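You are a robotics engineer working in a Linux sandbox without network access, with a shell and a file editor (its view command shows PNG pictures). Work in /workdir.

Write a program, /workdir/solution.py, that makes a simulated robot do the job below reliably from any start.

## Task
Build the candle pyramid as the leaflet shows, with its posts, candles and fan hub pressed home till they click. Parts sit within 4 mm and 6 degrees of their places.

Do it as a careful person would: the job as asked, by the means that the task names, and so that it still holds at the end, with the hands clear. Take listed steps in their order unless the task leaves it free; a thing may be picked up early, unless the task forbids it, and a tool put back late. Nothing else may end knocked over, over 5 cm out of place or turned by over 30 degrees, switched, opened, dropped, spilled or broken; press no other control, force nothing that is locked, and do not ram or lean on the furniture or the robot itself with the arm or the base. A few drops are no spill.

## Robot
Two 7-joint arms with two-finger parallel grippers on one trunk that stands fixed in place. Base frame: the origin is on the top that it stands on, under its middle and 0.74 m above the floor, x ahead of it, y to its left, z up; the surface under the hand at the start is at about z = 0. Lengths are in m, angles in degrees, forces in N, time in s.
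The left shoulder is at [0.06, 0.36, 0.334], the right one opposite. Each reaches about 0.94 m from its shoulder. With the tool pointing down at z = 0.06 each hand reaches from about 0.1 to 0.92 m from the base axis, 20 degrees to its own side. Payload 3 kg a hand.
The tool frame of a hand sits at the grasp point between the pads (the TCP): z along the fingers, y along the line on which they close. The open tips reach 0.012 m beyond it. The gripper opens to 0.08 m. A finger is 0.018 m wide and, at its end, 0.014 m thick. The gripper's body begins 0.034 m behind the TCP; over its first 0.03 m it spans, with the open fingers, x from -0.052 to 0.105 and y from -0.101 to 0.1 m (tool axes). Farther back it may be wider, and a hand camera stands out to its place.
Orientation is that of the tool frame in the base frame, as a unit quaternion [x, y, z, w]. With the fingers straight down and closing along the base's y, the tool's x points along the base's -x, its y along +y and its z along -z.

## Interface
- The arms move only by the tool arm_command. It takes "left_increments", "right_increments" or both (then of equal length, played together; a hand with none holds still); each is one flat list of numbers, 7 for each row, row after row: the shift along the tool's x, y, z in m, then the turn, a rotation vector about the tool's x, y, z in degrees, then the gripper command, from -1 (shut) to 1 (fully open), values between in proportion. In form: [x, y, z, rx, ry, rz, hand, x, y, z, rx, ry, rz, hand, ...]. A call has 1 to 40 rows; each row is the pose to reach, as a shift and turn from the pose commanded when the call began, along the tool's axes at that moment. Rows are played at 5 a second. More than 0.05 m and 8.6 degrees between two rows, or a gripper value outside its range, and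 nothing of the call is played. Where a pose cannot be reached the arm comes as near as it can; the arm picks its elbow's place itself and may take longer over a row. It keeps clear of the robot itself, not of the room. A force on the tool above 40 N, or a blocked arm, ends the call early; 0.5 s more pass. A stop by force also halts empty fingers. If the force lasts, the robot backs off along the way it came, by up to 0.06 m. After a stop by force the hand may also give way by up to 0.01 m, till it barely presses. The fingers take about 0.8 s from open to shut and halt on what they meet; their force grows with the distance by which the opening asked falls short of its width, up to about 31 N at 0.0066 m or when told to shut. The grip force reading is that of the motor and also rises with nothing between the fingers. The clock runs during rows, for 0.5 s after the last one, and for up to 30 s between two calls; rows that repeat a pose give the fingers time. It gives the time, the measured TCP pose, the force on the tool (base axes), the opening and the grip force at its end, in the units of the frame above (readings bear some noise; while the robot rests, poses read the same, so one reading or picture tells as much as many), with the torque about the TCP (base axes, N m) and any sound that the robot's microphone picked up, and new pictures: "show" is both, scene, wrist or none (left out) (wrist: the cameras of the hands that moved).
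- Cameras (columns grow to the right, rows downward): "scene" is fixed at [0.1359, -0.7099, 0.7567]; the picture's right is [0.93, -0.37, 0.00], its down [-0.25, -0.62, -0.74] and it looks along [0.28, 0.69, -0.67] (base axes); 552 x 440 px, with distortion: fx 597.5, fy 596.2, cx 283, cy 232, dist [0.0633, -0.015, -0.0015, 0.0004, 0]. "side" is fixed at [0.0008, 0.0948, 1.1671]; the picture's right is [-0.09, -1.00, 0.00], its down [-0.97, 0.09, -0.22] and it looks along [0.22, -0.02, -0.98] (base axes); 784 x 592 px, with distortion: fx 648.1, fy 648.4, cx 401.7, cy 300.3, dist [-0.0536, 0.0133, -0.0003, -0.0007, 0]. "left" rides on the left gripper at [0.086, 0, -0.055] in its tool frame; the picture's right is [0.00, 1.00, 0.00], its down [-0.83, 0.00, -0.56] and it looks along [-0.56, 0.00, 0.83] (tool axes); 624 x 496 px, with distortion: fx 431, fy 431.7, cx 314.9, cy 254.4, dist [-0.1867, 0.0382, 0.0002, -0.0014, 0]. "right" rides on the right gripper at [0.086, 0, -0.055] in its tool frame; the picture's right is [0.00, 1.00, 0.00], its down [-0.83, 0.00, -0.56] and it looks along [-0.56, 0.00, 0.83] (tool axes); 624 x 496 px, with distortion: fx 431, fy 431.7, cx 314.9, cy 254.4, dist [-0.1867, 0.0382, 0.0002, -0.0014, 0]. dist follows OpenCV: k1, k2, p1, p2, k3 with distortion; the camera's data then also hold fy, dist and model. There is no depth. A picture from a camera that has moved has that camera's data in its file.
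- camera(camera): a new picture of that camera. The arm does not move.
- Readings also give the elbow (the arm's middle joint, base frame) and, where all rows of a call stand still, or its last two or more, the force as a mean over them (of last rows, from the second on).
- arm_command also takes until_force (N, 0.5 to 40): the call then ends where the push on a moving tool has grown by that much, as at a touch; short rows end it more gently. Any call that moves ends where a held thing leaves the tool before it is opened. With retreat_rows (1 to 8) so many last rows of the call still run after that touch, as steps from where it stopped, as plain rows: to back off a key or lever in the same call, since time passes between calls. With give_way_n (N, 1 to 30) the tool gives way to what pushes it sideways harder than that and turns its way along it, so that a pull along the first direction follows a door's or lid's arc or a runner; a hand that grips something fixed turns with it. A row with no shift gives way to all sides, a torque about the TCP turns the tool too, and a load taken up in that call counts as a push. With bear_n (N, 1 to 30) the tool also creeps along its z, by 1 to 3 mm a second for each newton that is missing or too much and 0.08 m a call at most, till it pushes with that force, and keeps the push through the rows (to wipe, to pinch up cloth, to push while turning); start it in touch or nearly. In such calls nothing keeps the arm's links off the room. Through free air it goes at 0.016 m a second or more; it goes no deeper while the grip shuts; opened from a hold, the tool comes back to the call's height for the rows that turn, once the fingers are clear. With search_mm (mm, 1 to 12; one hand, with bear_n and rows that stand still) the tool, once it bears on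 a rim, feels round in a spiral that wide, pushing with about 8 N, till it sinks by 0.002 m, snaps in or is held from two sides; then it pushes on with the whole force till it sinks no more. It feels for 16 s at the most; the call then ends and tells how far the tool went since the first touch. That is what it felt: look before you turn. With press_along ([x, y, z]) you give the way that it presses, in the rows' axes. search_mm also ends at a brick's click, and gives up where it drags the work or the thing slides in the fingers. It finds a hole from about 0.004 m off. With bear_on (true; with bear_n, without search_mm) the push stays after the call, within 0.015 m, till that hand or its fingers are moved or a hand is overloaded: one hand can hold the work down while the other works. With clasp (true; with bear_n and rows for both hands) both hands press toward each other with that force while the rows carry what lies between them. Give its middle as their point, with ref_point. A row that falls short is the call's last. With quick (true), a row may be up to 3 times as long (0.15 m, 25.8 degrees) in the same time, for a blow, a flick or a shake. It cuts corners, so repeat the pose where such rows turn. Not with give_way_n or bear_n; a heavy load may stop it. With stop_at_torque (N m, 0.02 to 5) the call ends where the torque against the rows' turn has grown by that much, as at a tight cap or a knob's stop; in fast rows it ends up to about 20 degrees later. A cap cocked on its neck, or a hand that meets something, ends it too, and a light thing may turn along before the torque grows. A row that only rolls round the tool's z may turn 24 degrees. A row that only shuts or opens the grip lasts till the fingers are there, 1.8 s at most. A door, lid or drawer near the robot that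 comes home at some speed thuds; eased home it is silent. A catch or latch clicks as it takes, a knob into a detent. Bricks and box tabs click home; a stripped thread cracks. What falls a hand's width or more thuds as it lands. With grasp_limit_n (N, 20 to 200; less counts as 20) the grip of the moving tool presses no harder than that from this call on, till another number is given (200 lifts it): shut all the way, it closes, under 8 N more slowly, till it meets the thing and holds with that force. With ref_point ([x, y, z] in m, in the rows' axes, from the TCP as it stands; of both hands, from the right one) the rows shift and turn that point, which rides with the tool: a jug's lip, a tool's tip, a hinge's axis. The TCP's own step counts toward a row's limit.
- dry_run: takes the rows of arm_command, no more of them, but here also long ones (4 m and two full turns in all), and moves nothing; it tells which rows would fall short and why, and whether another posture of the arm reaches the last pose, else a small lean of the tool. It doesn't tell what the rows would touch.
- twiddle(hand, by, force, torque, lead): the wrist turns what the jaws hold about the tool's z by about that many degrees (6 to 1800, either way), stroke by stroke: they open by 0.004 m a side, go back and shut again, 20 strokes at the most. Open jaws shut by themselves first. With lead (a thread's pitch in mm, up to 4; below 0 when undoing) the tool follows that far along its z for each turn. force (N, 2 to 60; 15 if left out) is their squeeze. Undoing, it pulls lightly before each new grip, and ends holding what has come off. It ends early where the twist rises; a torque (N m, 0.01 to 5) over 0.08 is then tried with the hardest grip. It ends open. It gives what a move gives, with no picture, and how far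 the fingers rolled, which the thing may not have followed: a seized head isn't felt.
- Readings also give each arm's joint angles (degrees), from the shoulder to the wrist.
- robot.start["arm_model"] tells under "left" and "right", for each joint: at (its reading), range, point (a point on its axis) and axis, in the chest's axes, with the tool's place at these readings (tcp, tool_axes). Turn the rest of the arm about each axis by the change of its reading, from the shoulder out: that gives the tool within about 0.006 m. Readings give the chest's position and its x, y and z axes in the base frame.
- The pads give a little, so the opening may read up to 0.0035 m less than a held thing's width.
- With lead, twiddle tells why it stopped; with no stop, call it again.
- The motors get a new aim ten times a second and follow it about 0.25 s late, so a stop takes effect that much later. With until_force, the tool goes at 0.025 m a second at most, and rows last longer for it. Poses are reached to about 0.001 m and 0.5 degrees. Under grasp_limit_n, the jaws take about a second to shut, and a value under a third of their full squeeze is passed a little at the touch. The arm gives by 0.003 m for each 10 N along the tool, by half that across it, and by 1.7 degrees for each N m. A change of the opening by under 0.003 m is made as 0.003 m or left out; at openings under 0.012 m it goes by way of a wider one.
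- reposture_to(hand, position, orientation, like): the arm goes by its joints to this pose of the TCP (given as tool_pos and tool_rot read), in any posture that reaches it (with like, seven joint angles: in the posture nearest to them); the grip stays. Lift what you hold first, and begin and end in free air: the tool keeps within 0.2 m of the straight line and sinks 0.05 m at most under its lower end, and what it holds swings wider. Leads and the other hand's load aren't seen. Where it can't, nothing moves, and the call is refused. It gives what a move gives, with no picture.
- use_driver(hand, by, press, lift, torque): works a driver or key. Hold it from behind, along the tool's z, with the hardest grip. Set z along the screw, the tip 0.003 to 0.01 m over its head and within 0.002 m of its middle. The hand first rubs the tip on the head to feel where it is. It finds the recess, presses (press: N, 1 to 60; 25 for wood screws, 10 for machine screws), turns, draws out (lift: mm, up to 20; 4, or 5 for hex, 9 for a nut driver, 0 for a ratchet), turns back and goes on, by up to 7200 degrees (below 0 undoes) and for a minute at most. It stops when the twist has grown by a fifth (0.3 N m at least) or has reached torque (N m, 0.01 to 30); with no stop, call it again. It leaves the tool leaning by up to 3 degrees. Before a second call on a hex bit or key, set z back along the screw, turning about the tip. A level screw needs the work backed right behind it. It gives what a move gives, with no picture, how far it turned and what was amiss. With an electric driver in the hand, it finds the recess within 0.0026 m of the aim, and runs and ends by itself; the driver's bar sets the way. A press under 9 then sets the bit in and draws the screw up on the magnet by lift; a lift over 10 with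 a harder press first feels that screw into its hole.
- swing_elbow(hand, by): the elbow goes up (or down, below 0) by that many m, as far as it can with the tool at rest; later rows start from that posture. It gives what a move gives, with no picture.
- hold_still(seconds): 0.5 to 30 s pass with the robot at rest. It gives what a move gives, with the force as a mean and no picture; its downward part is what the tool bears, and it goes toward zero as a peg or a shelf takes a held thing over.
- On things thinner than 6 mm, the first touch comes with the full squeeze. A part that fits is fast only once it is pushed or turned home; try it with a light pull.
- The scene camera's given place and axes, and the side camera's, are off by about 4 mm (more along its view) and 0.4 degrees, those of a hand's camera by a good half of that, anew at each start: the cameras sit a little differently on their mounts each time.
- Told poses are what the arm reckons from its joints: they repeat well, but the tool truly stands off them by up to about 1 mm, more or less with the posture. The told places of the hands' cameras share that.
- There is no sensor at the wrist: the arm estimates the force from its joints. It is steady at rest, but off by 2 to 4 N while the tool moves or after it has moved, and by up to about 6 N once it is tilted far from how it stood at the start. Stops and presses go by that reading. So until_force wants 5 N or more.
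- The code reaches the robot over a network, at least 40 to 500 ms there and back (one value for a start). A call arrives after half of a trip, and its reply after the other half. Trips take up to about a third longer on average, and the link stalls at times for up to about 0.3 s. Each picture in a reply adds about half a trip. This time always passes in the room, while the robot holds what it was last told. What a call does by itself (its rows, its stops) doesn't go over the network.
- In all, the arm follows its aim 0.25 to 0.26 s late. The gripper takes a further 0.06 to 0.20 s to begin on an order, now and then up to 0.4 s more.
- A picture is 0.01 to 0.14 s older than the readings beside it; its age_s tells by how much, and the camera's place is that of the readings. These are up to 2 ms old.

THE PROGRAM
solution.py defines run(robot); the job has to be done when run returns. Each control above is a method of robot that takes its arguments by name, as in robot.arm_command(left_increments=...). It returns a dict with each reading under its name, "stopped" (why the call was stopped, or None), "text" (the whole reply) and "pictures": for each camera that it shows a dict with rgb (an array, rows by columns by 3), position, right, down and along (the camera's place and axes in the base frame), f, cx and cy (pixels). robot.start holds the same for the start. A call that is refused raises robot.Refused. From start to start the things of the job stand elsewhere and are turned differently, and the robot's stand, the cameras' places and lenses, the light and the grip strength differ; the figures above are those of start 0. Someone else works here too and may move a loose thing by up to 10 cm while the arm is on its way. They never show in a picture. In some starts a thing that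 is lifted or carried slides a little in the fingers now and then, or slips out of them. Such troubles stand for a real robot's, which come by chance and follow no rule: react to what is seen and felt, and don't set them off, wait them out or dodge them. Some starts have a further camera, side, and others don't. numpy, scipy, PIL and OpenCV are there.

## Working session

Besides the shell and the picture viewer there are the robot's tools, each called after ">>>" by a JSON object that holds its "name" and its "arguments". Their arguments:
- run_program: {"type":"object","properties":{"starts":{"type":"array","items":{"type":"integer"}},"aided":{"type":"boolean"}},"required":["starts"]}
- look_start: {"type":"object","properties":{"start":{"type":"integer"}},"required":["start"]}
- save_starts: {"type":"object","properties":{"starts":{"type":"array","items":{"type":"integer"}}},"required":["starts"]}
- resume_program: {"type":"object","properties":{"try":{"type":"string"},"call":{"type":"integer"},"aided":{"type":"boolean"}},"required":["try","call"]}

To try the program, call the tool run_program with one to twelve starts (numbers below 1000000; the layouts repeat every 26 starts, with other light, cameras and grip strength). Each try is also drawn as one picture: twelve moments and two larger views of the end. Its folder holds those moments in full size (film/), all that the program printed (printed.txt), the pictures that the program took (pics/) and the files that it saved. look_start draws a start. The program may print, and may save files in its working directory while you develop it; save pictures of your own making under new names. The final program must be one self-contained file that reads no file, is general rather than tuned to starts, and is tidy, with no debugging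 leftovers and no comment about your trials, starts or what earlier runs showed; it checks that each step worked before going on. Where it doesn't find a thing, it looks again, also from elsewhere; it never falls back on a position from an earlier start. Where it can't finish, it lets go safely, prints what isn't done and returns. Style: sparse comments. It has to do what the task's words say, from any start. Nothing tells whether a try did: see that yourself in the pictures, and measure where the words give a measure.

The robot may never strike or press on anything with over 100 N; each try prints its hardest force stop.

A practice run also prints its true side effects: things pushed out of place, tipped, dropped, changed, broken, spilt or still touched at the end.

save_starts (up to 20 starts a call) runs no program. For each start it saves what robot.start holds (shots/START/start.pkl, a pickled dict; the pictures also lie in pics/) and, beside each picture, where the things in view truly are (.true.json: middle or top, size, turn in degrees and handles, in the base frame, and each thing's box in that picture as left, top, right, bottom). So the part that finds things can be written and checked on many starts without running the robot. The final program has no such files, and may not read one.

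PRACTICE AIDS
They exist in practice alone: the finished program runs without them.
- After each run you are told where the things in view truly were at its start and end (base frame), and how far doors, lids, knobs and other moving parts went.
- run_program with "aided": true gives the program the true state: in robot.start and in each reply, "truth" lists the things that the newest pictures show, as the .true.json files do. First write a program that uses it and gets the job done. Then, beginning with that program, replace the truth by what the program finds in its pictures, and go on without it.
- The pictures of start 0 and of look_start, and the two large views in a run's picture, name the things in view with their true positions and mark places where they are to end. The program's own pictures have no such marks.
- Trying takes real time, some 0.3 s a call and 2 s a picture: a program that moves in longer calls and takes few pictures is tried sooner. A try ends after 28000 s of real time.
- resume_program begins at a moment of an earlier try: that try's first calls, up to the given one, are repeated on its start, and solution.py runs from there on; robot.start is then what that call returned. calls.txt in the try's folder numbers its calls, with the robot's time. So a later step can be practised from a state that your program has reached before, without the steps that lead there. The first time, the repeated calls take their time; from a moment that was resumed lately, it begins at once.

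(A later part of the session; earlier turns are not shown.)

```bash
cd /workdir && cat src/g_arm.py src/h_survey.py dev/hooks.py dev/viz.py dev/e8.py dev/t_survey.py
```

```text
# ---------------------------------------------------------------- moving an arm

DOWN = turn("y", 180)
WIDE = 0.08


def floats(values):
    return [float(value) for value in np.ravel(values)]


class Arm:
    def __init__(self, room, hand):
        self.room, self.hand, self.side = room, hand, 1 if hand == "left" else -1
        self.chain, self.lens = Chain(room.reply, hand), Lens()
        self.aim, self.opening = self.measured, WIDE
        self.load, self.hold, self.base_views = None, None, []

    @property
    def other(self):
        return self.room.arms[self is self.room.arms[0]]

    def reading(self, name):
        return np.array(self.room.reply[f"{self.hand}_{name}"], float)

    @property
    def measured(self):
        return rigid(Rotation.from_quat(self.reading("tool_rot")).as_matrix(), self.reading("tool_pos"))

    @property
    def joints(self):
        return np.radians(self.reading("joint angles"))

    def body(self):
        """The arm and its hand as balls: x, y, z and radius."""
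        hand = apply(self.measured, [(0, -0.065, -0.07), (0, 0.065, -0.07), (0, 0, -0.04), (0.07, 0, -0.07)])
        return np.r_[np.c_[self.chain.balls(self.joints), self.chain.radii], np.c_[hand, np.full(4, 0.055)]]

    def snap(self):
        shot = Shot(self.room.robot.camera(camera=self.hand)["pictures"][self.hand], self.lens)
        shot.blockers = [(fingers_shape(round(float(self.reading("gripper_width")) / MM)), shot.tool)]
        shot.balls = np.r_[self.body()[np.flatnonzero(self.chain.links <= 4)], self.other.body()]
        return shot

    def play(self, poses, **options):
        """Sends one row for each pose; tells whether all of them were played."""
        twists = np.array([to_twist(inv(self.aim) @ pose) for pose in poses])
        rows = np.c_[twists[:, :3], np.degrees(twists[:, 3:]), np.full(len(poses), 2 * self.opening / WIDE - 1)]
        self.room.reply = self.room.robot.arm_command(**{f"{self.hand}_increments": floats(rows)}, **options)
        stopped = bool(self.room.reply["stopped"])
        self.aim = self.measured if stopped else poses[-1]
        return not stopped

    def glide(self, *goals, speed=0.15, rest=0, **options):
        """Moves along straight lines through the goals; tells whether the tool got there."""
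        poses = []
        for start, goal in zip((self.aim, *goals), goals):
            distance, angle = apart(start, goal)
            count = int(max(distance / speed * 5, angle / 7)) + 1
            poses += [start @ from_twist(to_twist(inv(start) @ goal) * k / count) for k in range(1, count + 1)]
        poses += poses[-1:] * rest
        return all(self.play(poses[k:k + 40], **options) for k in range(0, len(poses), 40)) and self.arrived()

    def arrived(self):
        distance, angle = apart(self.aim, self.measured)
        if distance < 0.012 and angle < 3:
            return True
        self.aim = self.measured
        return False

    def grip(self, opening):
        self.opening = opening
        self.play([self.aim])
        return float(self.reading("gripper_width"))

    def gap(self, obstacles, joints):
        """The room left round arm, hand and load in each of the postures."""
        gaps = obstacles.link_gaps(joints)
        for k, pose in enumerate(self.chain.tool(joints)):
            gaps[k] = min(gaps[k], *obstacles.hand_gaps(pose, float(self.reading("gripper_width"))))
            if self.load:
                gaps[k] = min(gaps[k], obstacles.load_gap(self.load.shape, pose @ self.hold))
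        return gaps

    def routes(self, goal):
        """Ways to a posture that keep clear of everything, as lists of postures, the short ones first."""
        obstacles, ends = Obstacles(self), np.array([self.joints, goal])
        end_gaps, end_poses = self.gap(obstacles, ends), self.chain.tool(ends)
        lifts = (0.03, 0.07, 0.12, 0.2, 0.3)
        nodes = [[end, *(self.chain.nearest(shift(z=lift) @ pose, end) for lift in lifts)]
                 for end, pose in zip(ends, end_poses)]
        drawn_in = [np.r_[q[0], np.radians([-15, 0, 105, 0, 80]), q[6]] for q in (ends[0], ends.mean(0), ends[1])]

        @lru_cache(maxsize=None)
        def clear(a, b):
            path = np.linspace(a, b, 3 + int(np.abs(np.subtract(a, b)) @ (25, 25, 20, 20, 12, 12, 6)))
            places = self.chain.tool(path)[:, :3, 3]
            astray = norm(places - np.linspace(places[0], places[-1], len(path))).max()
            if astray > 0.16 or places[:, 2].min() < places[[0, -1], 2].min() - 0.035:
                return False
            wanted = np.minimum(end_gaps - 0.004 + 0.1 * norm(places[:, None] - end_poses[:, :3, 3]), 0.022).min(1)
            return all(self.gap(obstacles, path[k:k + 1])[0] > wanted[k]
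                       for k in np.random.default_rng(0).permutation(len(path)))

        for inner in ([], drawn_in[1:2], drawn_in):
            for i, j in sorted(np.ndindex(len(lifts) + 1, len(lifts) + 1), key=lambda k: sum(k) + 2 * np.sign(k).sum()):
                route = [nodes[0][i]] * (i > 0) + inner + [nodes[1][j]] * (j > 0) + [goal]
                if all(node is not None for node in route) and all(
                        clear(tuple(a), tuple(b)) for a, b in zip([ends[0], *route], route)):
                    yield route

    def reposture(self, pose, joints):
        try:
            self.room.reply = self.room.robot.reposture_to(
                hand=self.hand, position=floats(pose[:3, 3]), like=floats(np.degrees(joints)),
                orientation=floats(Rotation.from_matrix(pose[:3, :3]).as_quat()))
        except self.room.robot.Refused:
            return False
        self.aim = pose
        if self.room.reply["stopped"] or not self.arrived():
            self.aim = self.measured
            raise Setback(f"the {self.hand} arm was stopped on its way: {self.room.reply['stopped']}")
        return True

    def travel(self, pose, joints=None):
        """Takes the tool to a pose through free air, in the posture nearest to the given one."""
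        goal = self.chain.nearest(pose, self.joints if joints is None else joints)
        for attempt in range(4 * (goal is not None)):
            route = next(itertools.islice(self.routes(goal), attempt ** 2, None), None)
            if route is None:
                break
            poses = [*map(self.chain.tool, route[:-1]), pose]
            if all(map(self.reposture, poses, route)):
                return
        raise Setback(f"the {self.hand} arm found no way to {pose[:3, 3].round(2)}")

    def park(self):
        joints = np.radians([-50, -25, 0, 125, 0, 80, -20])
        if norm(self.chain.tool(joints)[:3, 3] - self.measured[:3, 3]) > 0.03:
            self.travel(self.chain.tool(joints), joints)

    def vantages(self, target, distance, slants=(0, 20, 35), unlike=(), rolled=False, thing=None):
        """Tool poses and postures from which the camera sees a point, the handy ones first."""
        cameras = shift(*target) @ np.array([turn("ZYZ", (heading, 180 + slant, roll)) for slant in slants
                                             for heading in range(0, 360, 45 if slant else 360)
                                             for roll in range(0, 360, 30)]) @ shift(z=-distance) @ turn("x", -5)
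        poses, sights, obstacles = cameras @ inv(MOUNT), unit(cameras[:, :3, 3] - target), Obstacles(self)
        postures = self.chain.postures(poses, 10)
        costs = self.chain.strain(postures) + 0.15 * np.nan_to_num(norm(postures - self.joints))
        costs += 2 * (1 - sights[:, 2:])
        for shot in unlike:
            costs += 3 * np.exp(-(norm(sights - unit(shot.eye - target)) / 0.4) ** 2)[:, None]
            costs += rolled * 0.6 * (cameras[:, :3, 0] @ shot.pose[:3, 0])[:, None]
        for k in np.argsort(costs.min(1))[:np.isfinite(costs.min(1)).sum()]:
            joints, eye = postures[k, costs[k].argmin()], cameras[k][:3, 3]
            balls = np.r_[np.c_[self.chain.balls(joints), self.chain.radii][self.chain.links <= 4], obstacles.other]
            near = target + level(circle(0.025, 6), 0)
            hidden = shaded(balls, eye, near)
            for shape, pose in self.room.blockers(thing):
                hidden |= shape.hides(apply(inv(pose), eye), apply(inv(pose), near + 0.02 * sights[k]), 0)
            if hidden.mean() < 0.4 and self.gap(obstacles, joints[None])[0] > 0.025:
                yield poses[k], joints

    def look_at(self, target, distance, **options):
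        for pose, joints in itertools.islice(self.vantages(np.array(target), distance, **options), 4):
            try:
                self.travel(pose, joints)
                return self.snap()
            except Setback:
                continue
        return None


# ---------------------------------------------------------------- finding the parts

WANTED = {"base": 1, "leaflet": 1, "rack": 1, "holder": 1, "turntable": 1, "bridge": 1, "hub": 1,
          "post": 3, "candle": 3, "vane": 6}
SURVEYS = [[(0.58, 0.45), (0.3, 0.42), (0.27, 0.08), (0.62, 0.12)],
           [(0.45, 0.25), (0.45, 0.62), (0.2, 0.78), (0.6, 0.85), (0.78, 0.3), (0.45, 0.0)]]


def showing(shots, point, count=4):
    """The shots that have the best view of a point."""
    def merit(shot):
        pixel = shot.project(point)
        return -norm(pixel - shot.size * (0.5, 0.42)) - 1000 * shaded(shot.balls, shot.eye, point[None])[0]
    return sorted((shot for shot in shots if shot.frames(shot.project(point), -40)), key=merit)[-count:]


def stored_poses(room, kind):
    """The poses in which the rack or the holder keeps things of a kind, each with that seat."""
    slots = {"post": [shift(x * MM, y * MM, 0.01) for x, y in RACK_POSTS],
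             "candle": [shift(x * MM, y * MM, 0.01) for x, y in RACK_CANDLES],
             "vane": [slot @ turn("y", 2) for slot in HOLDER_SLOTS]}.get(kind, [])
    return [(seat.pose @ slot, seat) for seat in room.all("holder" if kind == "vane" else "rack") for slot in slots]


def overlaps(room, kind, pose):
    points = apply(pose, SHAPES[kind].skin[::7])
    near = [thing.skin for thing in room.things if thing.kind == kind or kind != "leaflet"]
    reach = 0.2 if kind == "leaflet" else 0.004
    return bool(near) and (cKDTree(np.vstack(near)).query(points, distance_upper_bound=reach)[0] < reach).mean() > 0.3


def candle_share(rack, shots):
    """How much red shows where the rack holds its candles; its outline alone is the same both ways round."""
    candles = apply(rack, [(x * MM, y * MM, z) for x, y in RACK_CANDLES for z in (0.035, 0.05, 0.065)])
    return np.mean([paint_at(shot, shot.project(candles), PAINTS.index("red")) for shot in shots])


def search(room, kind, shots, chart):
    """Adds the things of a kind that the pictures show and the room doesn't know yet."""
    shape, blockers, found = SHAPES[kind], room.blockers(None), []
    spread = {"leaflet": leeway(20, 2, 0.3, 5), "vane": leeway(5, 5, 6, 5), "turntable": leeway(4, 2, 2, 8)}.get(
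        kind, leeway(4, 0.5, 0.2, 4))
    for pose, seat in stored_poses(room, kind):
        views = showing(shots, apply(pose, shape.middle))
        result = fit(shape, pose, views, leeway(0.7, 0.4, 0.5, 0.7), reaches=(), blockers=blockers)
        if result.quality > (0.12 if kind == "post" else 0.36):
            found.append((result.quality + 0.25, pose, seat))
    guesses = chart.guesses(kind, RESTS[kind], 0.25) if len(found) < WANTED[kind] else []
    for score, pose in guesses[:(9 if kind == "leaflet" else 2) + 2 * WANTED[kind]]:
        views = shots if kind == "leaflet" else showing(shots, apply(pose, shape.middle))
        result = fit(shape, pose, views, spread, reaches=(60, 20, 8) if kind == "leaflet" else (14, 6), blockers=blockers)
        if result.quality > (0.28 if kind == "leaflet" else 0.36):
            for option in [result.pose] + [result.pose @ shift(0, 0.05) @ turn("z", 180)] * (kind == "rack"):
                score = candle_share(option, views) if kind == "rack" else score
                found.append((result.quality + 0.3 * score, option, None))
    for _, pose, seat in sorted(found, key=lambda entry: -entry[0]):
        if len(room.all(kind)) < WANTED[kind] + (kind == "leaflet") and not overlaps(room, kind, pose):
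            room.things.append(Thing(kind, pose, seat))


def search_all(room, shots):
    for kinds in (["leaflet"], ["base", "turntable", "bridge", "hub"], ["rack", "holder"], ["candle", "post", "vane"]):
        kinds = [kind for kind in kinds if len(room.all(kind)) < WANTED[kind]]
        if kinds and shots:
            chart = Chart(shots, room.blockers(None), (10 if kinds == ["leaflet"] else 4) * MM)
            for kind in kinds:
                search(room, kind, shots, chart)


def missing(room):
    return [kind for kind, count in WANTED.items() if len(room.all(kind)) < count]


def calibrate_on_base(arm, base, distance, count):
    for _ in range(count):
        shot = arm.look_at(base[:3, 3], distance, slants=(15, 30), unlike=arm.base_views[-3:], rolled=True)
        arm.base_views += [shot] if shot else []
    return calibrate(arm.lens, base, arm.base_views, arm.room.blockers(arm.room.the("base")))


def survey(room):
    """Looks over the table with both hand cameras, calibrates them on the base and finds all things."""
    shots, base = [], None
    for arm in room.arms:
        arm.glide(shift(z=max(0.42 - arm.aim[2, 3], 0)) @ arm.aim, speed=0.24)
    for targets in SURVEYS:
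        for arm in room.arms:
            arm.other.park()
            views = [shot for x, y in targets if (shot := arm.look_at((x, y * arm.side, 0), 0.5, slants=(0, 12, 24)))]
            if arm.lens.table is None:
                arm.lens.learn_table(views)
            shots += views
        if base is None:
            base = next((pose for _, pose in Chart(shots, [], 4 * MM).guesses("base", RESTS["base"], 0.4)), None)
            for arm in room.arms[::-1] if base is not None else []:
                arm.other.park()
                arm.base_views = showing([shot for shot in shots if shot.lens is arm.lens], base[:3, 3], 2)
                known = len(arm.base_views)
                calibrate_on_base(arm, base, 0.47, 4 - known)
                shots += arm.base_views[known:]
        if base is not None:
            search_all(room, shots)
        if not missing(room):
            break
    room.floor = 0.0
    return shots
# ---- development hooks
import pickle, time, sys, traceback
np.set_printoptions(precision=1, suppress=True, linewidth=200)
_LOG = open('log.txt', 'w'); _ROOM = [None]; _N = [0]; _FITS = []
def tw(p): t = to_twist(p); return np.r_[t[:3] * 1000, np.degrees(t[3:])]
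def ps(p): return f"{p[:3,3]*1000} {Rotation.from_matrix(p[:3,:3]).as_euler('ZYX',degrees=True)}"
def log(*a):
    print('%6.1f c%d' % (_ROOM[0].reply['t'] if _ROOM[0] else 0, _CALLS[0]), *a, file=_LOG, flush=True)
_CALLS = [0]
class _Spy:
    def __init__(s, r): s._r = r; s.start = r.start; s.Refused = r.Refused
    def __getattr__(s, n):
        f = getattr(s._r, n)
        def g(**k):
            try: out = f(**k)
            except s.Refused as e:
                _CALLS[0] += 1; log('REFUSED', n, str(e)[:150], np.array(k.get('like', []))); raise
            _CALLS[0] += 1
            if out.get('stopped') or out.get('heard'):
                h = k.get('hand') or ('left' if 'left_increments' in k else 'right')
                log('   !', n, str(out.get('stopped'))[:70], 'heard', out.get('heard'), 'F', out.get(h + '_force'), 'z', out.get(h + '_tool_pos', [0] * 3)[2])
            s.last = out
            return out
        return g
_room_init = Room.__init__
def _ri(self, robot):
    _room_init(self, _Spy(robot)); _ROOM[0] = self
Room.__init__ = _ri
def _pic(shot):
    return dict(hand=shot.hand, rgb=shot.rgb, position=shot.told[:3, 3], right=shot.told[:3, 0], down=shot.told[:3, 1], along=shot.told[:3, 2], f=shot.focal[0], fy=shot.focal[1], cx=shot.centre[0], cy=shot.centre[1], dist=shot.dist, balls=shot.balls, width=shot.width, offset=shot.lens.offset, table=shot.lens.table, truth=shot.truth)
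_snap = Arm.snap
def _sn(self):
    shot = _snap(self); shot.n = _N[0]; _N[0] += 1; shot.hand = self.hand; shot.width = float(self.reading('gripper_width')); shot.truth = self.room.robot.last.get('truth')
    d = _pic(shot); d['rgb'] = cv2.imencode('.png', shot.rgb, [cv2.IMWRITE_PNG_COMPRESSION, 1])[1]
    pickle.dump(d, open('s%03d.pkl' % shot.n, 'wb'))
    log('snap', shot.n, self.hand[0], 'res', tw(inv(self.aim) @ shot.tool), 'q', np.degrees(self.joints).round().astype(int))
    return shot
Arm.snap = _sn
_fit = fit
def fit(shape, pose, shots, spread, frame=None, reaches=(24, 8), blockers=()):
    r = _fit(shape, pose, shots, spread, frame, reaches, blockers)
    who = sys._getframe(1).f_code.co_name
    name = lambda sh: next((k for k, v in SHAPES.items() if v is sh), None) or getattr(sh, 'parts', None)
    if who not in ('search', 'calibrate'):
        _FITS.append(dict(shape=name(shape), pose=pose, shots=[s.n for s in shots], spread=spread, frame=frame, reaches=reaches, blockers=[(name(a), b) for a, b in blockers], out=r.pose, q=r.quality, who=who))
        pickle.dump(_FITS, open('fits.pkl', 'wb'))
        log('  fit', len(_FITS) - 1, who, name(shape) if isinstance(name(shape), str) else 'group', [s.n for s in shots], 'q%.2f' % r.quality, 'd', tw(inv(pose) @ r.pose), '->', ps(r.pose))
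    return r
_join = Shape.join
def _jo(self, other, pose):
    self.parts = getattr(self, 'parts', []) + [(next(k for k, v in SHAPES.items() if v is other), pose)]
    return _join(self, other, pose)
Shape.join = _jo
_cal = calibrate
def calibrate(lens, *a):
    r = _cal(lens, *a); log('calibrate q%.2f' % r.quality, np.round(np.array(r.per_shot) * 100), ps(r.pose), 'lens', np.round(tw(lens.offset), 2).tolist()); return r
_survey = survey
def survey(room):
    shots = _survey(room); pickle.dump([_pic(s) for s in shots], open('survey.pkl', 'wb'))
    log('survey', len(shots), 'missing', missing(room))
    for t in room.things: log('   ', t.kind, ps(t.pose), t.seat and t.seat.kind)
    return shots
import sys; sys.path.insert(0,'/workdir/dev')
from sol import *
import sol,pickle,time
np.set_printoptions(precision=2,suppress=True,linewidth=170)
def ld(run,n): return pickle.load(open(f'/workdir/runs/{run}/{n}.pkl','rb'))
def overlay(shot,items,size=480,pad=12,blockers=(),full=False):
    px=[outline(sh,po,shot,blockers)[1] for sh,po in items]; allp=np.vstack(px)
    if full or not len(allp): c=shot.size/2; r=shot.size[0]/2
    else: lo,hi=allp.min(0),allp.max(0); c=(lo+hi)/2; r=(hi-lo).max()/2+pad
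    s=size/2/r; M=np.array([[-s,0,size/2+s*c[0]],[0,-s,size/2+s*c[1]]])
    im=cv2.warpAffine(np.ascontiguousarray(shot.rgb[:,:,::-1]),M,(size,size),flags=cv2.INTER_CUBIC)
    for k,p in enumerate(px):
        for u,v in p@M[:,:2].T+M[:,2]: cv2.circle(im,(int(u*16),int(v*16)),14,[(255,0,0),(0,255,0),(255,255,0),(255,0,255)][k%4],-1,cv2.LINE_AA,4)
    return im
def sheet(ims,c=4,name='m'):
    ims=list(ims)
    c=min(c,len(ims))
    while len(ims)%c: ims.append(ims[0]*0)
    cv2.imwrite(f'/workdir/v/{name}.png',np.vstack([np.hstack(ims[i:i+c]) for i in range(0,len(ims),c)]))
def ps(p): return f"{p[:3,3]*1000} ypr {Rotation.from_matrix(p[:3,:3]).as_euler('ZYX',degrees=True)}"
def tw(p): t=to_twist(p); return np.r_[t[:3]*1000,np.degrees(t[3:])]
def survey(run):
    L={h:Lens() for h in HANDS}; out=[]
    for d in ld(run,'survey'):
        s=Shot(d,L[d['hand']]); s.balls=d['balls']; s.blockers=[(fingers_shape(round(d['width']*1000)),s.tool)]; s.hand=d['hand']; out.append(s)
    return out
import glob
sys.path.insert(0,'/workdir'); 
import os; os.chdir('/workdir')
from summ import things as _things
NAMES={'pyramid base':'base','tree turntable':'turntable','three-armed bridge':'bridge','fan hub':'hub','turned post':'post','candle':'candle','fan vane':'vane'}
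def truth(start): return [(NAMES[t['name']],np.array(t['centre']),t['yaw'],t['tilt']) for t in _things(start%26)]
def surveys(): return [(f.split('/')[-2],int(f.split('start')[1].split('/')[0])) for f in sorted(glob.glob('/workdir/runs/*/survey.pkl'))]
def run(robot):
    room=Room(robot); survey(room)
    arm=room.arms[1] if room.the('holder').pose[1,3]<0 else room.arms[0]
    arm.other.park(); calibrate_on_base(arm,room.the('base').pose,0.26,3)
    for vane,relief in zip([v for v in room.all('vane') if v.seat is None],[30,15,8,22,12,4]):
      try:
        shots=[]
        for _ in range(2):
            s=arm.look_at(vane.middle,0.2,unlike=shots,thing=vane); shots+=[s] if s else []
        vane.pose=fit(vane.shape,vane.pose,shots,leeway(4,4,6,3),blockers=room.blockers(vane)).pose
        best=None; ob=Obstacles(arm,[vane])
        for az in (0,180):
            g0=shift(.0058,0,.0165)@turn('z',az)@DOWN
            g=shift(0,0,.01)@turn('x',relief)@shift(0,0,-.01)@g0
            P=vane.pose@g; Q=arm.chain.postures(np.array([P,P@shift(z=-.05)])); c=arm.chain.strain(Q).max(0)
            c=c+100*(ob.link_gaps(np.nan_to_num(Q[0]))<.01); gaps=ob.hand_gaps(P,.02+relief*.00025)
            if c.min()<50 and gaps[0]>.0005 and gaps[1]>.003 and (best is None or c.min()-az/180<best[0]): best=(c.min()-az/180,g0,g,Q[1,c.argmin()],az,gaps)
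        if best is None: print('skip',relief); continue
        _,g0,g,q,az,gaps=best
        arm.travel(vane.pose@g@shift(z=-.05),q); s=arm.snap()
        vane.pose=fit(vane.shape,vane.pose,[s],leeway(1,1,1,1),blockers=room.blockers(vane)).pose
        arm.opening=.02+relief*.00025; arm.glide(vane.pose@g@shift(z=-.02),rest=3); ok=arm.glide(vane.pose@g,until_force=10)
        w=arm.grip(0); arm.glide(shift(z=.04)@arm.aim); s=arm.snap()
        fs=[fit(vane.shape,s.tool@inv(x),[s],leeway(1.5,1.5,4,2),frame=s.tool) for x in (g0,g)]; f=max(fs,key=lambda f:f.quality)
        print('relief',relief,'az',az,'gaps',np.array(gaps)*1000,ok,'w',w,arm.reading('gripper_width'),'q%.2f'%f.quality,'tool in vane vs nominal',tw(inv(g0)@inv(f.pose)@s.tool))
        arm.glide(shift(z=-.035)@arm.aim,until_force=6); arm.grip(.03); arm.glide(shift(z=.06)@arm.aim); arm.grip(.08)
      except Setback as e: print(e)
import sys; sys.path.insert(0,'/workdir/dev')
from viz import *
class Fake:
    def __init__(s,st): s.start=pickle.load(open(f'/workdir/shots/{st%26}/start.pkl','rb'))
_fit=sol.fit; Q={}
def fit2(shape,*a,**k):
    r=_fit(shape,*a,**k); Q.setdefault(id(shape),[]).append(r); return r
sol.fit=fit2
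ims=[]; sel=[int(a) for a in sys.argv[1:]]
for run,st in surveys():
    if sel and st not in sel: continue
    S=survey(run); T=truth(st); Q.clear()
    B=[shift(*c[:2])@turn('z',y) for n,c,y,_ in T if n=='base'][0]
    for h in HANDS:
        ss=[s for s in S if s.hand==h]; ss[0].lens.learn_table(ss)
        if 'offset' in ld(run,'survey')[0]: ss[0].lens.offset=[d['offset'] for d in ld(run,'survey') if d['hand']==h][0]; continue
        fs=[(_fit(SHAPES['base'],B,[s],leeway(5,4,.1,1)),s) for s in showing(ss,B[:3,3],2)]
        d=[(B[:3,3]-f.pose[:3,3])@s.pose[:3,:3] for f,s in fs if f.quality>.4]
        if d: ss[0].lens.offset=shift(*np.mean(d,0))
    room=Room(Fake(st)); t=time.time(); search_all(room,S); o=f'{st} {time.time()-t:.0f}s'
    for k in WANTED:
        o+=' |'+k[:2]; used=[]
        for th in room.all(k):
            d=[norm(th.middle-c) for nm,c,_,_ in T if nm==k]; r=min(Q[id(th.shape)],key=lambda r:norm(apply(r.pose,th.shape.middle)-th.middle))
            o+=' %d'%(r.quality*100)+('(%d)'%(min(d)*1000) if d and min(d)>.0025 and k!='bridge' else '')
        rest=[r.quality for r in Q.get(id(SHAPES[k]),[]) if all(norm(apply(r.pose,th.shape.middle)-th.middle)>.02 for th in room.all(k))]
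        o+=' /%d'%(max(rest,default=0)*100)+' MISSING'*(len(room.all(k))<WANTED[k])
    print(o,flush=True)
    pickle.dump([(t.kind,t.pose,t.seat and t.seat.kind) for t in room.things],open(f'/workdir/dev/rooms/{st%26}.pkl','wb'))
    L=room.reply; s=Shot(L['pictures']['side' if 'side' in L['pictures'] else 'scene'],Lens()); im=s.rgb[:,:,::-1].copy()
    for th in room.things:
        for u,v in outline(th.shape,th.pose,s,[])[1]: im[int(v+.5),int(u+.5)]=(255,0,0)
    ims.append(cv2.resize(im[:480,60:724],(620,448)))
sheet(ims[:9],3)
```

```bash
cd /workdir && cat runs/011_start27/log.txt; echo; cat runs/011_start56/log.txt; cat runs/011_start27/calls.txt | cut -c1-150 | head -70; ls runs/011_start27
```

```text
   7.5 c5 snap 0 l res [-0.5 -0.1  0.4  0.1 -0.2 -0.1] q [ -4  -2  -6 106  -3  92  -9]
   9.9 c7 snap 1 l res [-0.7 -0.1  0.3 -0.2 -0.3  0.2] q [ -9 -28   1 133  -4 104  -9]
  12.8 c9 snap 2 l res [-0.4  0.2  0.3 -0.2  0.1 -0.2] q [ 39 -28   5 132   2  95 -19]
  15.6 c11 snap 3 l res [-0.1  0.6 -0.3 -0.2 -0.  -0.1] q [ 15  14  10  87  -8  96 -19]
  22.0 c14 snap 4 r res [ 0.6 -0.9  0.5 -0.1  0.1  0. ] q [ -9  -1   0 106  -3  93  -9]
  25.0 c16 snap 5 r res [ 0.5 -0.5  0.6 -0.1 -0.1 -0.3] q [ -9 -28   0 133  -4 104  -9]
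  27.8 c18 snap 6 r res [ 0.5  0.6  0.6  0.1 -0.1  0.1] q [ 39 -28   5 132   2  95 -19]
  30.7 c20 snap 7 r res [ 0.7 -0.   0.9  0.1  0.  -0.2] q [ 14  14  11  87  -8  96 -19]
  37.0 c22 snap 8 r res [-0.3 -0.3 -0.2 -0.1 -0.  -0.2] q [  52   -7    6  124   -8   46 -180]
  39.2 c24 snap 9 r res [-0.8  0.1  0.2  0.1 -0.  -0.3] q [  38   10   -4  104   17   62 -179]
  39.2 c24 calibrate q0.74 [75. 76. 70. 76.] [396.   53.   -0.1] [28.9 -0.   0. ] lens [-2.53, -2.05, 1.13, -0.06, 0.12, -0.01]
  52.4 c29 snap 10 l res [ 0.3 -0.2  0.1 -0.1  0.1  0. ] q [  17   10   28  103   -5   68 -179]
  60.5 c31 snap 11 l res [-0.2 -0.3  0.1 -0.1 -0.   0.2] q [ 34 -15  25 130   6  64 100]
  60.5 c31 calibrate q0.74 [74. 74. 76. 73.] [396.9  54.6   0.3] [28.9 -0.  -0. ] lens [1.31, -1.5, -2.46, -0.0, 0.05, -0.09]
  60.5 c31 survey 12 missing []
  60.5 c31     mast [0. 0. 0.] [0. 0. 0.] None
  60.5 c31     leaflet [572.8  76.5   3.5] [-82.2   0.1  -0.5] None
  60.5 c31     base [396.7  53.7   1.1] [28.9 -0.1 -0.2] None
  60.5 c31     turntable [214.1 185.5   2.4] [76.  -0.   0.9] None
  60.5 c31     bridge [427.7 529.9  -0.3] [53.6 -0.  -0. ] None
  60.5 c31     hub [169.7  20.3  -0.7] [ 8. -0. -0.] None
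  60.5 c31     rack [378.5 305.2  -0. ] [-92.8   0.    0. ] None
  60.5 c31     holder [ 425.  -256.8   -0.9] [ 9.1 -0.1 -0.1] None
  60.5 c31     candle [328.6 307.6  10. ] [-92.8   0.    0. ] rack
  60.5 c31     candle [326.2 257.7   9.9] [-92.8   0.    0. ] rack
  60.5 c31     candle [331.  357.5  10. ] [-92.8   0.    0. ] rack
  60.5 c31     post [376.1 255.2   9.9] [-92.8   0.    0. ] rack
  60.5 c31     post [378.5 305.2  10. ] [-92.8   0.    0. ] rack
  60.5 c31     post [380.9 355.1  10. ] [-92.8   0.    0. ] rack
  60.5 c31     vane [ 503.7 -325.7   10.2] [ 29.3  10.6 -29. ] None
  60.5 c31     vane [ 423.1 -381.5    9.8] [ 72.8  11.  -27.8] None
  60.5 c31     vane [ 225.6 -321.3   11.5] [118.7  10.9 -33.2] None
  60.5 c31     vane [451.3 -89.1  10.6] [-75.3  10.5 -30. ] None
  60.5 c31     vane [ 291.7 -244.5    9.9] [ 83.5  10.2 -29.4] None
  60.5 c31     vane [ 351.6 -175.5   11.5] [ 79.6   8.8 -28.2] None
  85.6 c33 calibrate q0.74 [75. 76. 70. 76.] [396.   53.   -0.1] [28.9 -0.   0. ] lens [-2.52, -2.05, 1.13, -0.06, 0.12, -0.01]
  90.0 c35 snap 12 r res [-0.2  0.   0.5  0.2  0.1 -0.1] q [ -3  28   3 112  14  67  21]
  92.6 c37 snap 13 r res [ 0.6 -0.3  0.8 -0.1 -0.1 -0.1] q [  9  32   6 106 -14  73  61]
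  92.6 c37   fit 0 run vane [12, 13] q0.62 d [-1.1 -1.1  0.6 -0.8  0.4  0. ] -> [ 503.3 -326.7   11.4] [ 29.1  11.  -29.8]
 100.4 c39 snap 14 r res [-1.2 -0.   0.4 -0.   0.3 -0.1] q [  -9   19   15  138  -15   36 -191]
 100.4 c39   fit 1 run vane [14] q0.69 d [-1.4  1.8 -0.7 -0.1 -0.5 -0.2] -> [ 501.2 -326.4   10.2] [ 29.2  10.5 -29.9]
 106.7 c44 snap 15 r res [-0.9 -0.5  0.8 -0.1  0.2  0.1] q [ -10   19   15  140  -17   33 -190]
 106.7 c44   fit 2 run vane [15] q0.66 d [ 1.4  0.7 -0.5  1.6 -6.  -0. ] -> [ 498.2 -321.1   47.4] [29.1  4.4  1.6]
 106.7 c44   fit 3 run vane [15] q0.47 d [ 2.7  2.2  0.5  4.6 -3.8  1.9] -> [ 501.2 -323.5   48.4] [ 32.6   7.8 -24.9]
 117.7 c50 snap 16 r res [0.5 0.1 0.3 0.1 0.1 0.1] q [  6  12   3 137 -14  55 -59]
 121.1 c52 snap 17 r res [ 0.6  0.3 -0.   0.1 -0.1 -0.2] q [ 11   8   3 143 -21  51  20]
 121.1 c52   fit 4 run vane [16, 17] q0.57 d [-0.3 -0.9  1.5 -0.7  0.3  0.1] -> [ 423.2 -381.5   11.6] [ 72.8  11.3 -28.5]
 127.9 c54 snap 18 r res [-0.8 -0.4  0.1  0.2  0.1  0. ] q [  27    7  -32  160  -74   10 -186]
 127.9 c54   fit 5 run vane [18] q0.73 d [-1.8  1.6 -1.1 -0.4 -0.8 -0.4] -> [ 421.7 -383.3   10.3] [ 72.8  10.4 -28.9]
 134.3 c59 snap 19 r res [-0.4 -1.2  0.2 -0.1 -0.1  0.1] q [  33   12  -41  158  -80    5 -181]
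 134.3 c59   fit 6 run vane [19] q0.68 d [-0.6  0.  -0.9 -3.2 -0.8  0.2] -> [ 418.2 -383.6   48.2] [ 73.1   9.7 -17.2]
 134.3 c59   fit 7 run vane [19] q0.64 d [-0.8  2.5 -0.7  9.6 -0.3  0.5] -> [ 418.5 -384.    48.4] [ 73.2  10.4 -19.4]
 147.8 c66 snap 20 r res [-0.5  0.3  0.1  0.1  0.2 -0.1] q [ 52   6  -4 155 -13  66 -20]
 150.5 c68 snap 21 r res [-0.1 -0.7  0.2 -0.1 -0.  -0. ] q [  9  21 -16 147  24  76 -19]
 150.5 c68   fit 8 run vane [20, 21] q0.61 d [ 0.8  2.1 -1.5  2.3 -0.5 -0.2] -> [ 224.6 -321.5    9. ] [118.8  10.4 -30.9]
 153.3 c70 snap 22 r res [ 0.   0.1  0.2  0.   0.  -0. ] q [ 26  28   4 110  -2  71   1]
 155.6 c72 snap 23 r res [ 0.2  0.6  0.3 -0.   0.  -0. ] q [ 46  32   3 111 -31  75  31]
 155.6 c72   fit 9 run vane [22, 23] q0.64 d [ 0.7 -0.3  0.5 -0.4  0.3  0.2] -> [451.5 -89.9  11. ] [-75.3  10.9 -30.3]
 160.5 c74 snap 24 r res [ 0.6  0.8  0.6  0.2 -0.1 -0. ] q [ 26  20   4 136  22  32 -95]
 160.5 c74   fit 10 run vane [24] q0.71 d [-1.7  0.2 -1.4  0.5 -0.3 -0.2] -> [450.5 -88.2  10. ] [-75.3  10.5 -29.8]
 166.8 c79 snap 25 r res [ 0.1  0.8  0.6  0.   0.2 -0. ] q [ 27  21   5 137  22  29 -93]
 166.8 c79   fit 11 run vane [25] q0.66 d [ 0.7  0.5 -1.1  0.7 -3.8  0.2] -> [453.6 -87.7  47. ] [-74.5   6.6  -7. ]
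 166.8 c79   fit 12 run vane [25] q0.56 d [ 1.6  1.9 -0.6  2.7 -1.3  2.3] -> [451.4 -89.4  47.8] [-72.6  10.2 -26.7]
 176.7 c85 snap 26 r res [ 0.2  0.1  0.8  0.  -0.2 -0.2] q [ 37   4  -4 148   2  56   1]
 179.4 c87 snap 27 r res [ 0.2 -0.2  1.2  0.2 -0.1 -0.1] q [ 45  20  -4 132  -3  73  51]
 179.4 c87   fit 13 run vane [26, 27] q0.63 d [-0.3 -0.6  1.1 -0.1  1.1  0.6] -> [ 291.7 -244.6   11.1] [ 83.5  11.4 -29.5]
 188.2 c89 snap 28 r res [ 0.1  0.5  0.5  0.1 -0.1 -0.1] q [ 44  16  -9 131   6  63   1]
 190.7 c91 snap 29 r res [ 0.4 -0.   0.7  0.2 -0.1 -0.2] q [ 14  27   9 119  13  76 -39]
 190.7 c91   fit 14 run vane [28, 29] q0.64 d [-0.5 -0.1 -0.5 -2.1  2.   1.2] -> [ 351.8 -176.2   11.2] [ 79.7  11.1 -30.4]
 195.2 c93 snap 30 r res [-0.2 -1.3  0.1 -0.1 -0.1 -0.1] q [  21    6   19  160  -83   29 -143]
 195.2 c93   fit 15 run vane [30] q0.61 d [-1.6  1.3 -0.3  0.1  0.9 -0.6] -> [ 350.6 -177.7   10.6] [ 78.6  11.7 -30.4]
 201.3 c98 snap 31 r res [-0.2 -1.7  0.  -0.1 -0.1 -0.1] q [  20    8   17  159  -85   29 -143]
 201.3 c98   fit 16 run vane [31] q0.66 d [ 0.2  0.1 -0.  -2.2 -1.2  0. ] -> [ 348.4 -177.6   49.5] [ 79.2  10.7 -28.6]
 201.3 c98   fit 17 run vane [31] q0.66 d [ 0.1  0.8  0.   1.6 -1.2 -0. ] -> [ 348.4 -177.6   49.5] [ 79.2  10.7 -28.8]

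   8.3 c5 snap 0 l res [-0.5 -0.2 -0.1  0.1  0.1 -0.1] q [ -3  -1  -6 106  -3  93  -9]
  11.8 c7 snap 1 l res [-0.3  0.  -0.3  0.2  0.1 -0.2] q [ -9 -28   0 133  -4 104  -9]
  15.1 c9 snap 2 l res [-0.3  0.5 -0.6 -0.1 -0.1 -0. ] q [ 39 -28   5 132   2  95 -19]
  18.4 c11 snap 3 l res [-0.8  0.7 -0.3  0.1 -0.1 -0.1] q [ 14  14  11  87  -8  96 -19]
  25.2 c14 snap 4 r res [ 0.  -0.   0.3  0.1 -0.2  0.1] q [ -9  -2   0 106  -3  92  -9]
  28.1 c16 snap 5 r res [ 0.6 -0.3  0.1 -0.  -0.2 -0.1] q [ -9 -28   0 133  -4 104  -9]
  31.5 c18 snap 6 r res [ 0.1  0.3 -0.1  0.1 -0.1 -0. ] q [ 39 -28   5 132   2  95 -19]
  34.8 c20 snap 7 r res [ 0.9  0.2  0.2  0.  -0.  -0.2] q [ 14  14  11  87  -8  96 -19]
  40.6 c22 snap 8 r res [-1.1 -0.2 -0.  -0.2  0.   0.1] q [  58    4    3  112  -27   54 -138]
  43.6 c24 snap 9 r res [-0.4  0.   0.1  0.  -0.1 -0.2] q [  34   20    0   90   15   66 -179]
  43.6 c24 calibrate q0.71 [76. 70. 69. 69.] [447.8  75.2  -0.1] [90.1 -0.  -0. ] lens [-0.04, 0.53, 4.43, -0.26, 0.34, 0.23]
  57.1 c29 snap 10 l res [ 0.1  0.6  0.3 -0.   0.2 -0.2] q [  42   17    3   94  -16   74 -149]
  64.8 c31 snap 11 l res [-0.3 -0.5  0.2 -0.2  0.  -0. ] q [ 57 -12  -3 128  -1  64 100]
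  64.8 c31 calibrate q0.74 [73. 72. 74. 75.] [448.   75.    0.1] [89.9  0.  -0. ] lens [1.63, -0.58, 2.39, -0.02, 0.11, 0.29]
  64.8 c31 survey 12 missing []
  64.8 c31     mast [0. 0. 0.] [0. 0. 0.] None
  64.8 c31     leaflet [306.4 -90.    2.2] [83.8 -0.2 -0.3] None
  64.8 c31     base [447.9  75.1   0.1] [90.   0.1 -0. ] None
  64.8 c31     turntable [753.7 -98.6   1.1] [47.7 -0.1 -0. ] None
  64.8 c31     bridge [ 525.9 -424.     0. ] [104.4   0.    0. ] None
  64.8 c31     hub [717.4  54.4   0.2] [41.9 -0.  -0. ] None
  64.8 c31     rack [ 483.2 -201.3   -0.3] [101.4   0.1  -0. ] None
  64.8 c31     holder [465.8 323.8   0.4] [179.8  -0.   -0. ] None
  64.8 c31     candle [ 542.1 -240.4    9.8] [101.4   0.1  -0. ] rack
  64.8 c31     candle [ 522.4 -142.4    9.6] [101.4   0.1  -0. ] rack
  64.8 c31     candle [ 532.3 -191.4    9.7] [101.4   0.1  -0. ] rack
  64.8 c31     post [ 493.1 -250.3    9.8] [101.4   0.1  -0. ] rack
  64.8 c31     post [ 473.4 -152.3    9.6] [101.4   0.1  -0. ] rack
  64.8 c31     post [ 483.2 -201.3    9.7] [101.4   0.1  -0. ] rack
  64.8 c31     vane [407.9 262.4  12.6] [  0.   10.3 -33.8] None
  64.8 c31     vane [335.2 286.5  11.1] [161.9  10.8 -28.7] None
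  64.8 c31     vane [342.7 448.    9.8] [-93.6   9.  -28.8] None
  64.8 c31     vane [644.9 300.2  11. ] [-59.1   9.8 -33.7] None
  64.8 c31     vane [462.8 465.5  10.2] [172.1  10.3 -26.6] None
  64.8 c31     vane [582.5 396.1  11.2] [  5.3  10.7 -31.6] None
  64.8 c31 calibrate q0.74 [73. 72. 74. 75.] [448.   75.    0.1] [89.9  0.  -0. ] lens [1.63, -0.58, 2.39, -0.02, 0.11, 0.29]
  90.6 c33 snap 12 l res [-0.6 -0.2 -0.  -0.   0.  -0. ] q [  3  16   1 131  18  60  21]
  93.5 c35 snap 13 l res [-0.6 -0.1 -0.3  0.1  0.2  0.1] q [ 30  32  -4 110 -12  80  41]
  93.5 c35   fit 0 run vane [12, 13] q0.69 d [0.9 1.8 0.2 3.3 0.7 0.8] -> [408.7 264.   11.6] [  0.3  11.3 -30.4]
  96.5 c37 snap 14 l res [-0.5  0.1 -0.3  0.2 -0.  -0.2] q [ 20  17   0 137  -4  73  11]
  99.6 c39 snap 15 l res [-0.7  0.2 -0.3  0.2  0.  -0.1] q [-10  15 -12 148  34  70 -29]
  99.6 c39   fit 1 run vane [14, 15] q0.59 d [ 0.3 -0.7 -0.3 -1.1 -0.   0.2] -> [335.1 287.3  11.1] [162.1  10.9 -29.8]
 109.1 c43 snap 16 l res [-0.1 -0.1 -0.2  0.   0.1 -0.3] q [  90   19  -41  159  134   -8 -100]
 109.1 c43   fit 2 run vane [16] q0.72 d [-0.5  0.1 -1.1  0.3 -0.4 -0.4] -> [335.9 287.6  10.2] [161.9  10.3 -29.5]
 116.4 c48 snap 17 l res [-0.2  0.7  0.  -0.1  0.2 -0. ] q [ 85  20 -39 158 130  -6 -98]
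 116.4 c48   fit 3 run vane [17] q0.66 d [ 0.7 -0.   0.5 -1.2 -0.9 -0.3] -> [334.9 286.   49.7] [162.    9.2 -15.7]
 116.4 c48   fit 4 run vane [17] q0.55 d [-0.2  1.3 -0.1  3.6  0.9  1.2] -> [336.2 287.1  49.7] [162.7  11.5 -25.8]
 128.8 c54 snap 18 l res [-0.3  0.3 -0.3  0.1 -0.1 -0.1] q [-20   9   3 143   8  62 -29]
 131.7 c56 snap 19 l res [-0.5  0.3 -0.1 -0.  -0.  -0.2] q [  8  10   7 146 -29  63  12]
 131.7 c56   fit 5 run vane [18, 19] q0.64 d [-0.2 -0.8  0.4 -0.6  1.3  0.7] -> [342.3 448.   10.6] [-93.6  10.5 -29.4]
 135.4 c58 snap 20 l res [-0.4  0.5  0.2  0.   0.2 -0. ] q [  1  33   8 102  -4  55  11]
 139.2 c60 snap 21 l res [-0.3 -0.3 -0.6  0.3  0.1  0.1] q [-10  45   8  84  24  73  81]
 139.2 c60   fit 6 run vane [20, 21] q0.60 d [-0.4  0.4  1.   4.7  1.   0.8] -> [645.5 301.   11.7] [-59.   11.1 -29. ]
 144.6 c62 snap 22 l res [-0.8  0.1 -0.8  0.1  0.  -0. ] q [  6  37   2 102  -7  53 -46]
 144.6 c62   fit 7 run vane [22] q0.61 d [ 1.3  0.2 -2.  -0.5 -0.8 -0.3] -> [645.3 299.8   9.6] [-58.9  10.2 -29.5]
 152.3 c67 snap 23 l res [-0.4  0.4 -0.1 -0.1  0.   0.2] q [  5  37   2 105  -6  50 -47]
 152.3 c67   fit 8 run vane [23] q0.52 d [ 1.1  0.4  2.6  2.9 -1.9 -0.2] -> [650.3 300.9  50.7] [-59.    8.3  -4.5]
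 152.3 c67   fit 9 run vane [23] q0.04 d [ 0.8  0.5  1.1  1.5  0.2 -0.1] -> [647.2 299.4  50.2] [-59.3  10.4 -27.9]
 163.2 c73 snap 24 l res [-1.3 -0.8 -0.6  0.1  0.1  0. ] q [ -7  16  -5 131  -5  62  -9]
 166.9 c75 snap 25 l res [-0.5  0.7 -0.3 -0.   0.1  0.1] q [-18  30 -11 115  17  80 -49]
 166.9 c75   fit 10 run vane [24, 25] q0.64 d [ 0.3 -1.2  0.6 -3.5  0.7  0.7] -> [462.4 466.3  11.2] [172.3  11.2 -30. ]
 174.4 c78 snap 26 l res [-0.3 -0.1 -0.3  0.2 -0.1  0.1] q [ 38  19 -33 162  41 -12 -39]
 174.4 c78   fit 11 run vane [26] q0.68 d [-0.8  0.2 -1.4  0.4 -0.5 -0.6] -> [463.4 466.7  10.1] [172.1  10.5 -29.7]
 181.6 c83 snap 27 l res [ 0.1 -0.   0.2 -0.3  0.  -0.2] q [ 33  22 -30 159  37 -11 -38]
 181.6 c83   fit 12 run vane [27] q0.23 d [-1.1  2.5 -0.6  2.6  3.2  1.6] -> [464.3 462.5  48. ] [173.   14.  -15.2]
 181.6 c83   fit 13 run vane [27] q0.24 d [-1.4  3.6  0.4  6.3  5.7  3.5] -> [464.5 463.3  48.8] [172.9  17.1 -23.5]
 181.6 c84    ! arm_command stopped in row 2 (left hand): the force on the tool changed by as much heard None F [-0.3, -0.4, 0.1] z 0.0519
 193.4 c90 snap 28 l res [-0.1 -0.2 -0.2 -0.  -0.2  0.1] q [  8  33  -2 104 -25  64 -39]
 196.3 c92 snap 29 l res [-0.2  0.  -0.6  0.1  0.2 -0.2] q [ -6  32  -3 104  10  61 -79]
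 196.3 c92   fit 14 run vane [28, 29] q0.64 d [-0.5  0.7  0.8  2.1  0.4 -0. ] -> [582.  397.   11.7] [  5.1  11.  -29.5]
 201.2 c94 snap 30 l res [ 0.3  0.3 -0.1 -0.1  0.2 -0.1] q [ -50   37   37  118    2   46 -190]
 201.2 c94   fit 15 run vane [30] q0.66 d [-0.2  0.2 -0.7  0.1  0.2 -0.3] -> [581.6 396.8  11. ] [  4.7  11.1 -29.5]
 208.6 c99 snap 31 l res [ 0.1 -0.3 -0.6 -0.1  0.3 -0.1] q [ -49   37   38  121    2   43 -189]
 208.6 c99   fit 16 run vane [31] q0.67 d [-0.8  0.1  0.4 -0.2 -0.4 -0.3] -> [581.  398.1  51.4] [  4.9  10.4 -25.8]
 208.6 c99   fit 17 run vane [31] q0.65 d [-0.9  0.5  0.2  1.9 -0.1 -0. ] -> [580.9 397.8  51.4] [  5.   10.8 -27.7]
1 1.3 s arm_command
2 2.7 s arm_command
3 5.7 s reposture_to
4 7.5 s reposture_to
5 7.8 s camera
6 9.9 s reposture_to
7 10.2 s camera
8 12.8 s reposture_to
9 13.1 s camera
10 15.6 s reposture_to
11 15.8 s camera
12 19.0 s reposture_to
13 22.0 s reposture_to
14 22.2 s camera
15 25.0 s reposture_to
16 25.2 s camera
17 27.8 s reposture_to
18 28.1 s camera
19 30.7 s reposture_to
20 30.9 s camera
21 37.0 s reposture_to
22 37.2 s camera
23 39.2 s reposture_to
24 39.5 s camera
25 43.5 s reposture_to
26 46.4 s reposture_to
27 49.4 s reposture_to
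28 52.4 s reposture_to
29 52.7 s camera
30 60.5 s reposture_to
31 60.7 s camera
32 83.2 s reposture_to
33 85.6 s reposture_to
34 90.0 s reposture_to
35 90.3 s camera
36 92.6 s reposture_to
37 92.8 s camera
38 100.4 s reposture_to
39 100.6 s camera
40 102.6 s arm_command
41 104.4 s arm_command
42 105.5 s arm_command
43 106.7 s arm_command
44 106.9 s camera
45 109.4 s arm_command
46 110.7 s arm_command
47 111.9 s arm_command
48 113.4 s arm_command
49 117.7 s reposture_to
50 117.9 s camera
51 121.1 s reposture_to
52 121.4 s camera
53 127.9 s reposture_to
54 128.2 s camera
55 130.2 s arm_command
56 131.8 s arm_command
57 133.1 s arm_command
58 134.3 s arm_command
59 134.6 s camera
60 137.0 s arm_command
61 138.4 s arm_command
62 139.8 s arm_command
63 141.2 s arm_command
64 146.7 s reposture_to
65 147.8 s reposture_to
66 148.1 s camera
67 150.5 s reposture_to
68 150.7 s camera
69 153.3 s reposture_to
70 153.6 s camera
calls.txt
film
film.png
fits.pkl
log.txt
pics
printed.txt
s000.pkl
s001.pkl
s002.pkl
s003.pkl
s004.pkl
s005.pkl
s006.pkl
s007.pkl
s008.pkl
s009.pkl
s010.pkl
s011.pkl
s012.pkl
s013.pkl
s014.pkl
s015.pkl
s016.pkl
s017.pkl
s018.pkl
s019.pkl
s020.pkl
s021.pkl
s022.pkl
s023.pkl
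s024.pkl
s025.pkl
s026.pkl
s027.pkl
s028.pkl
s029.pkl
s030.pkl
s031.pkl
solution.py
survey.pkl
```

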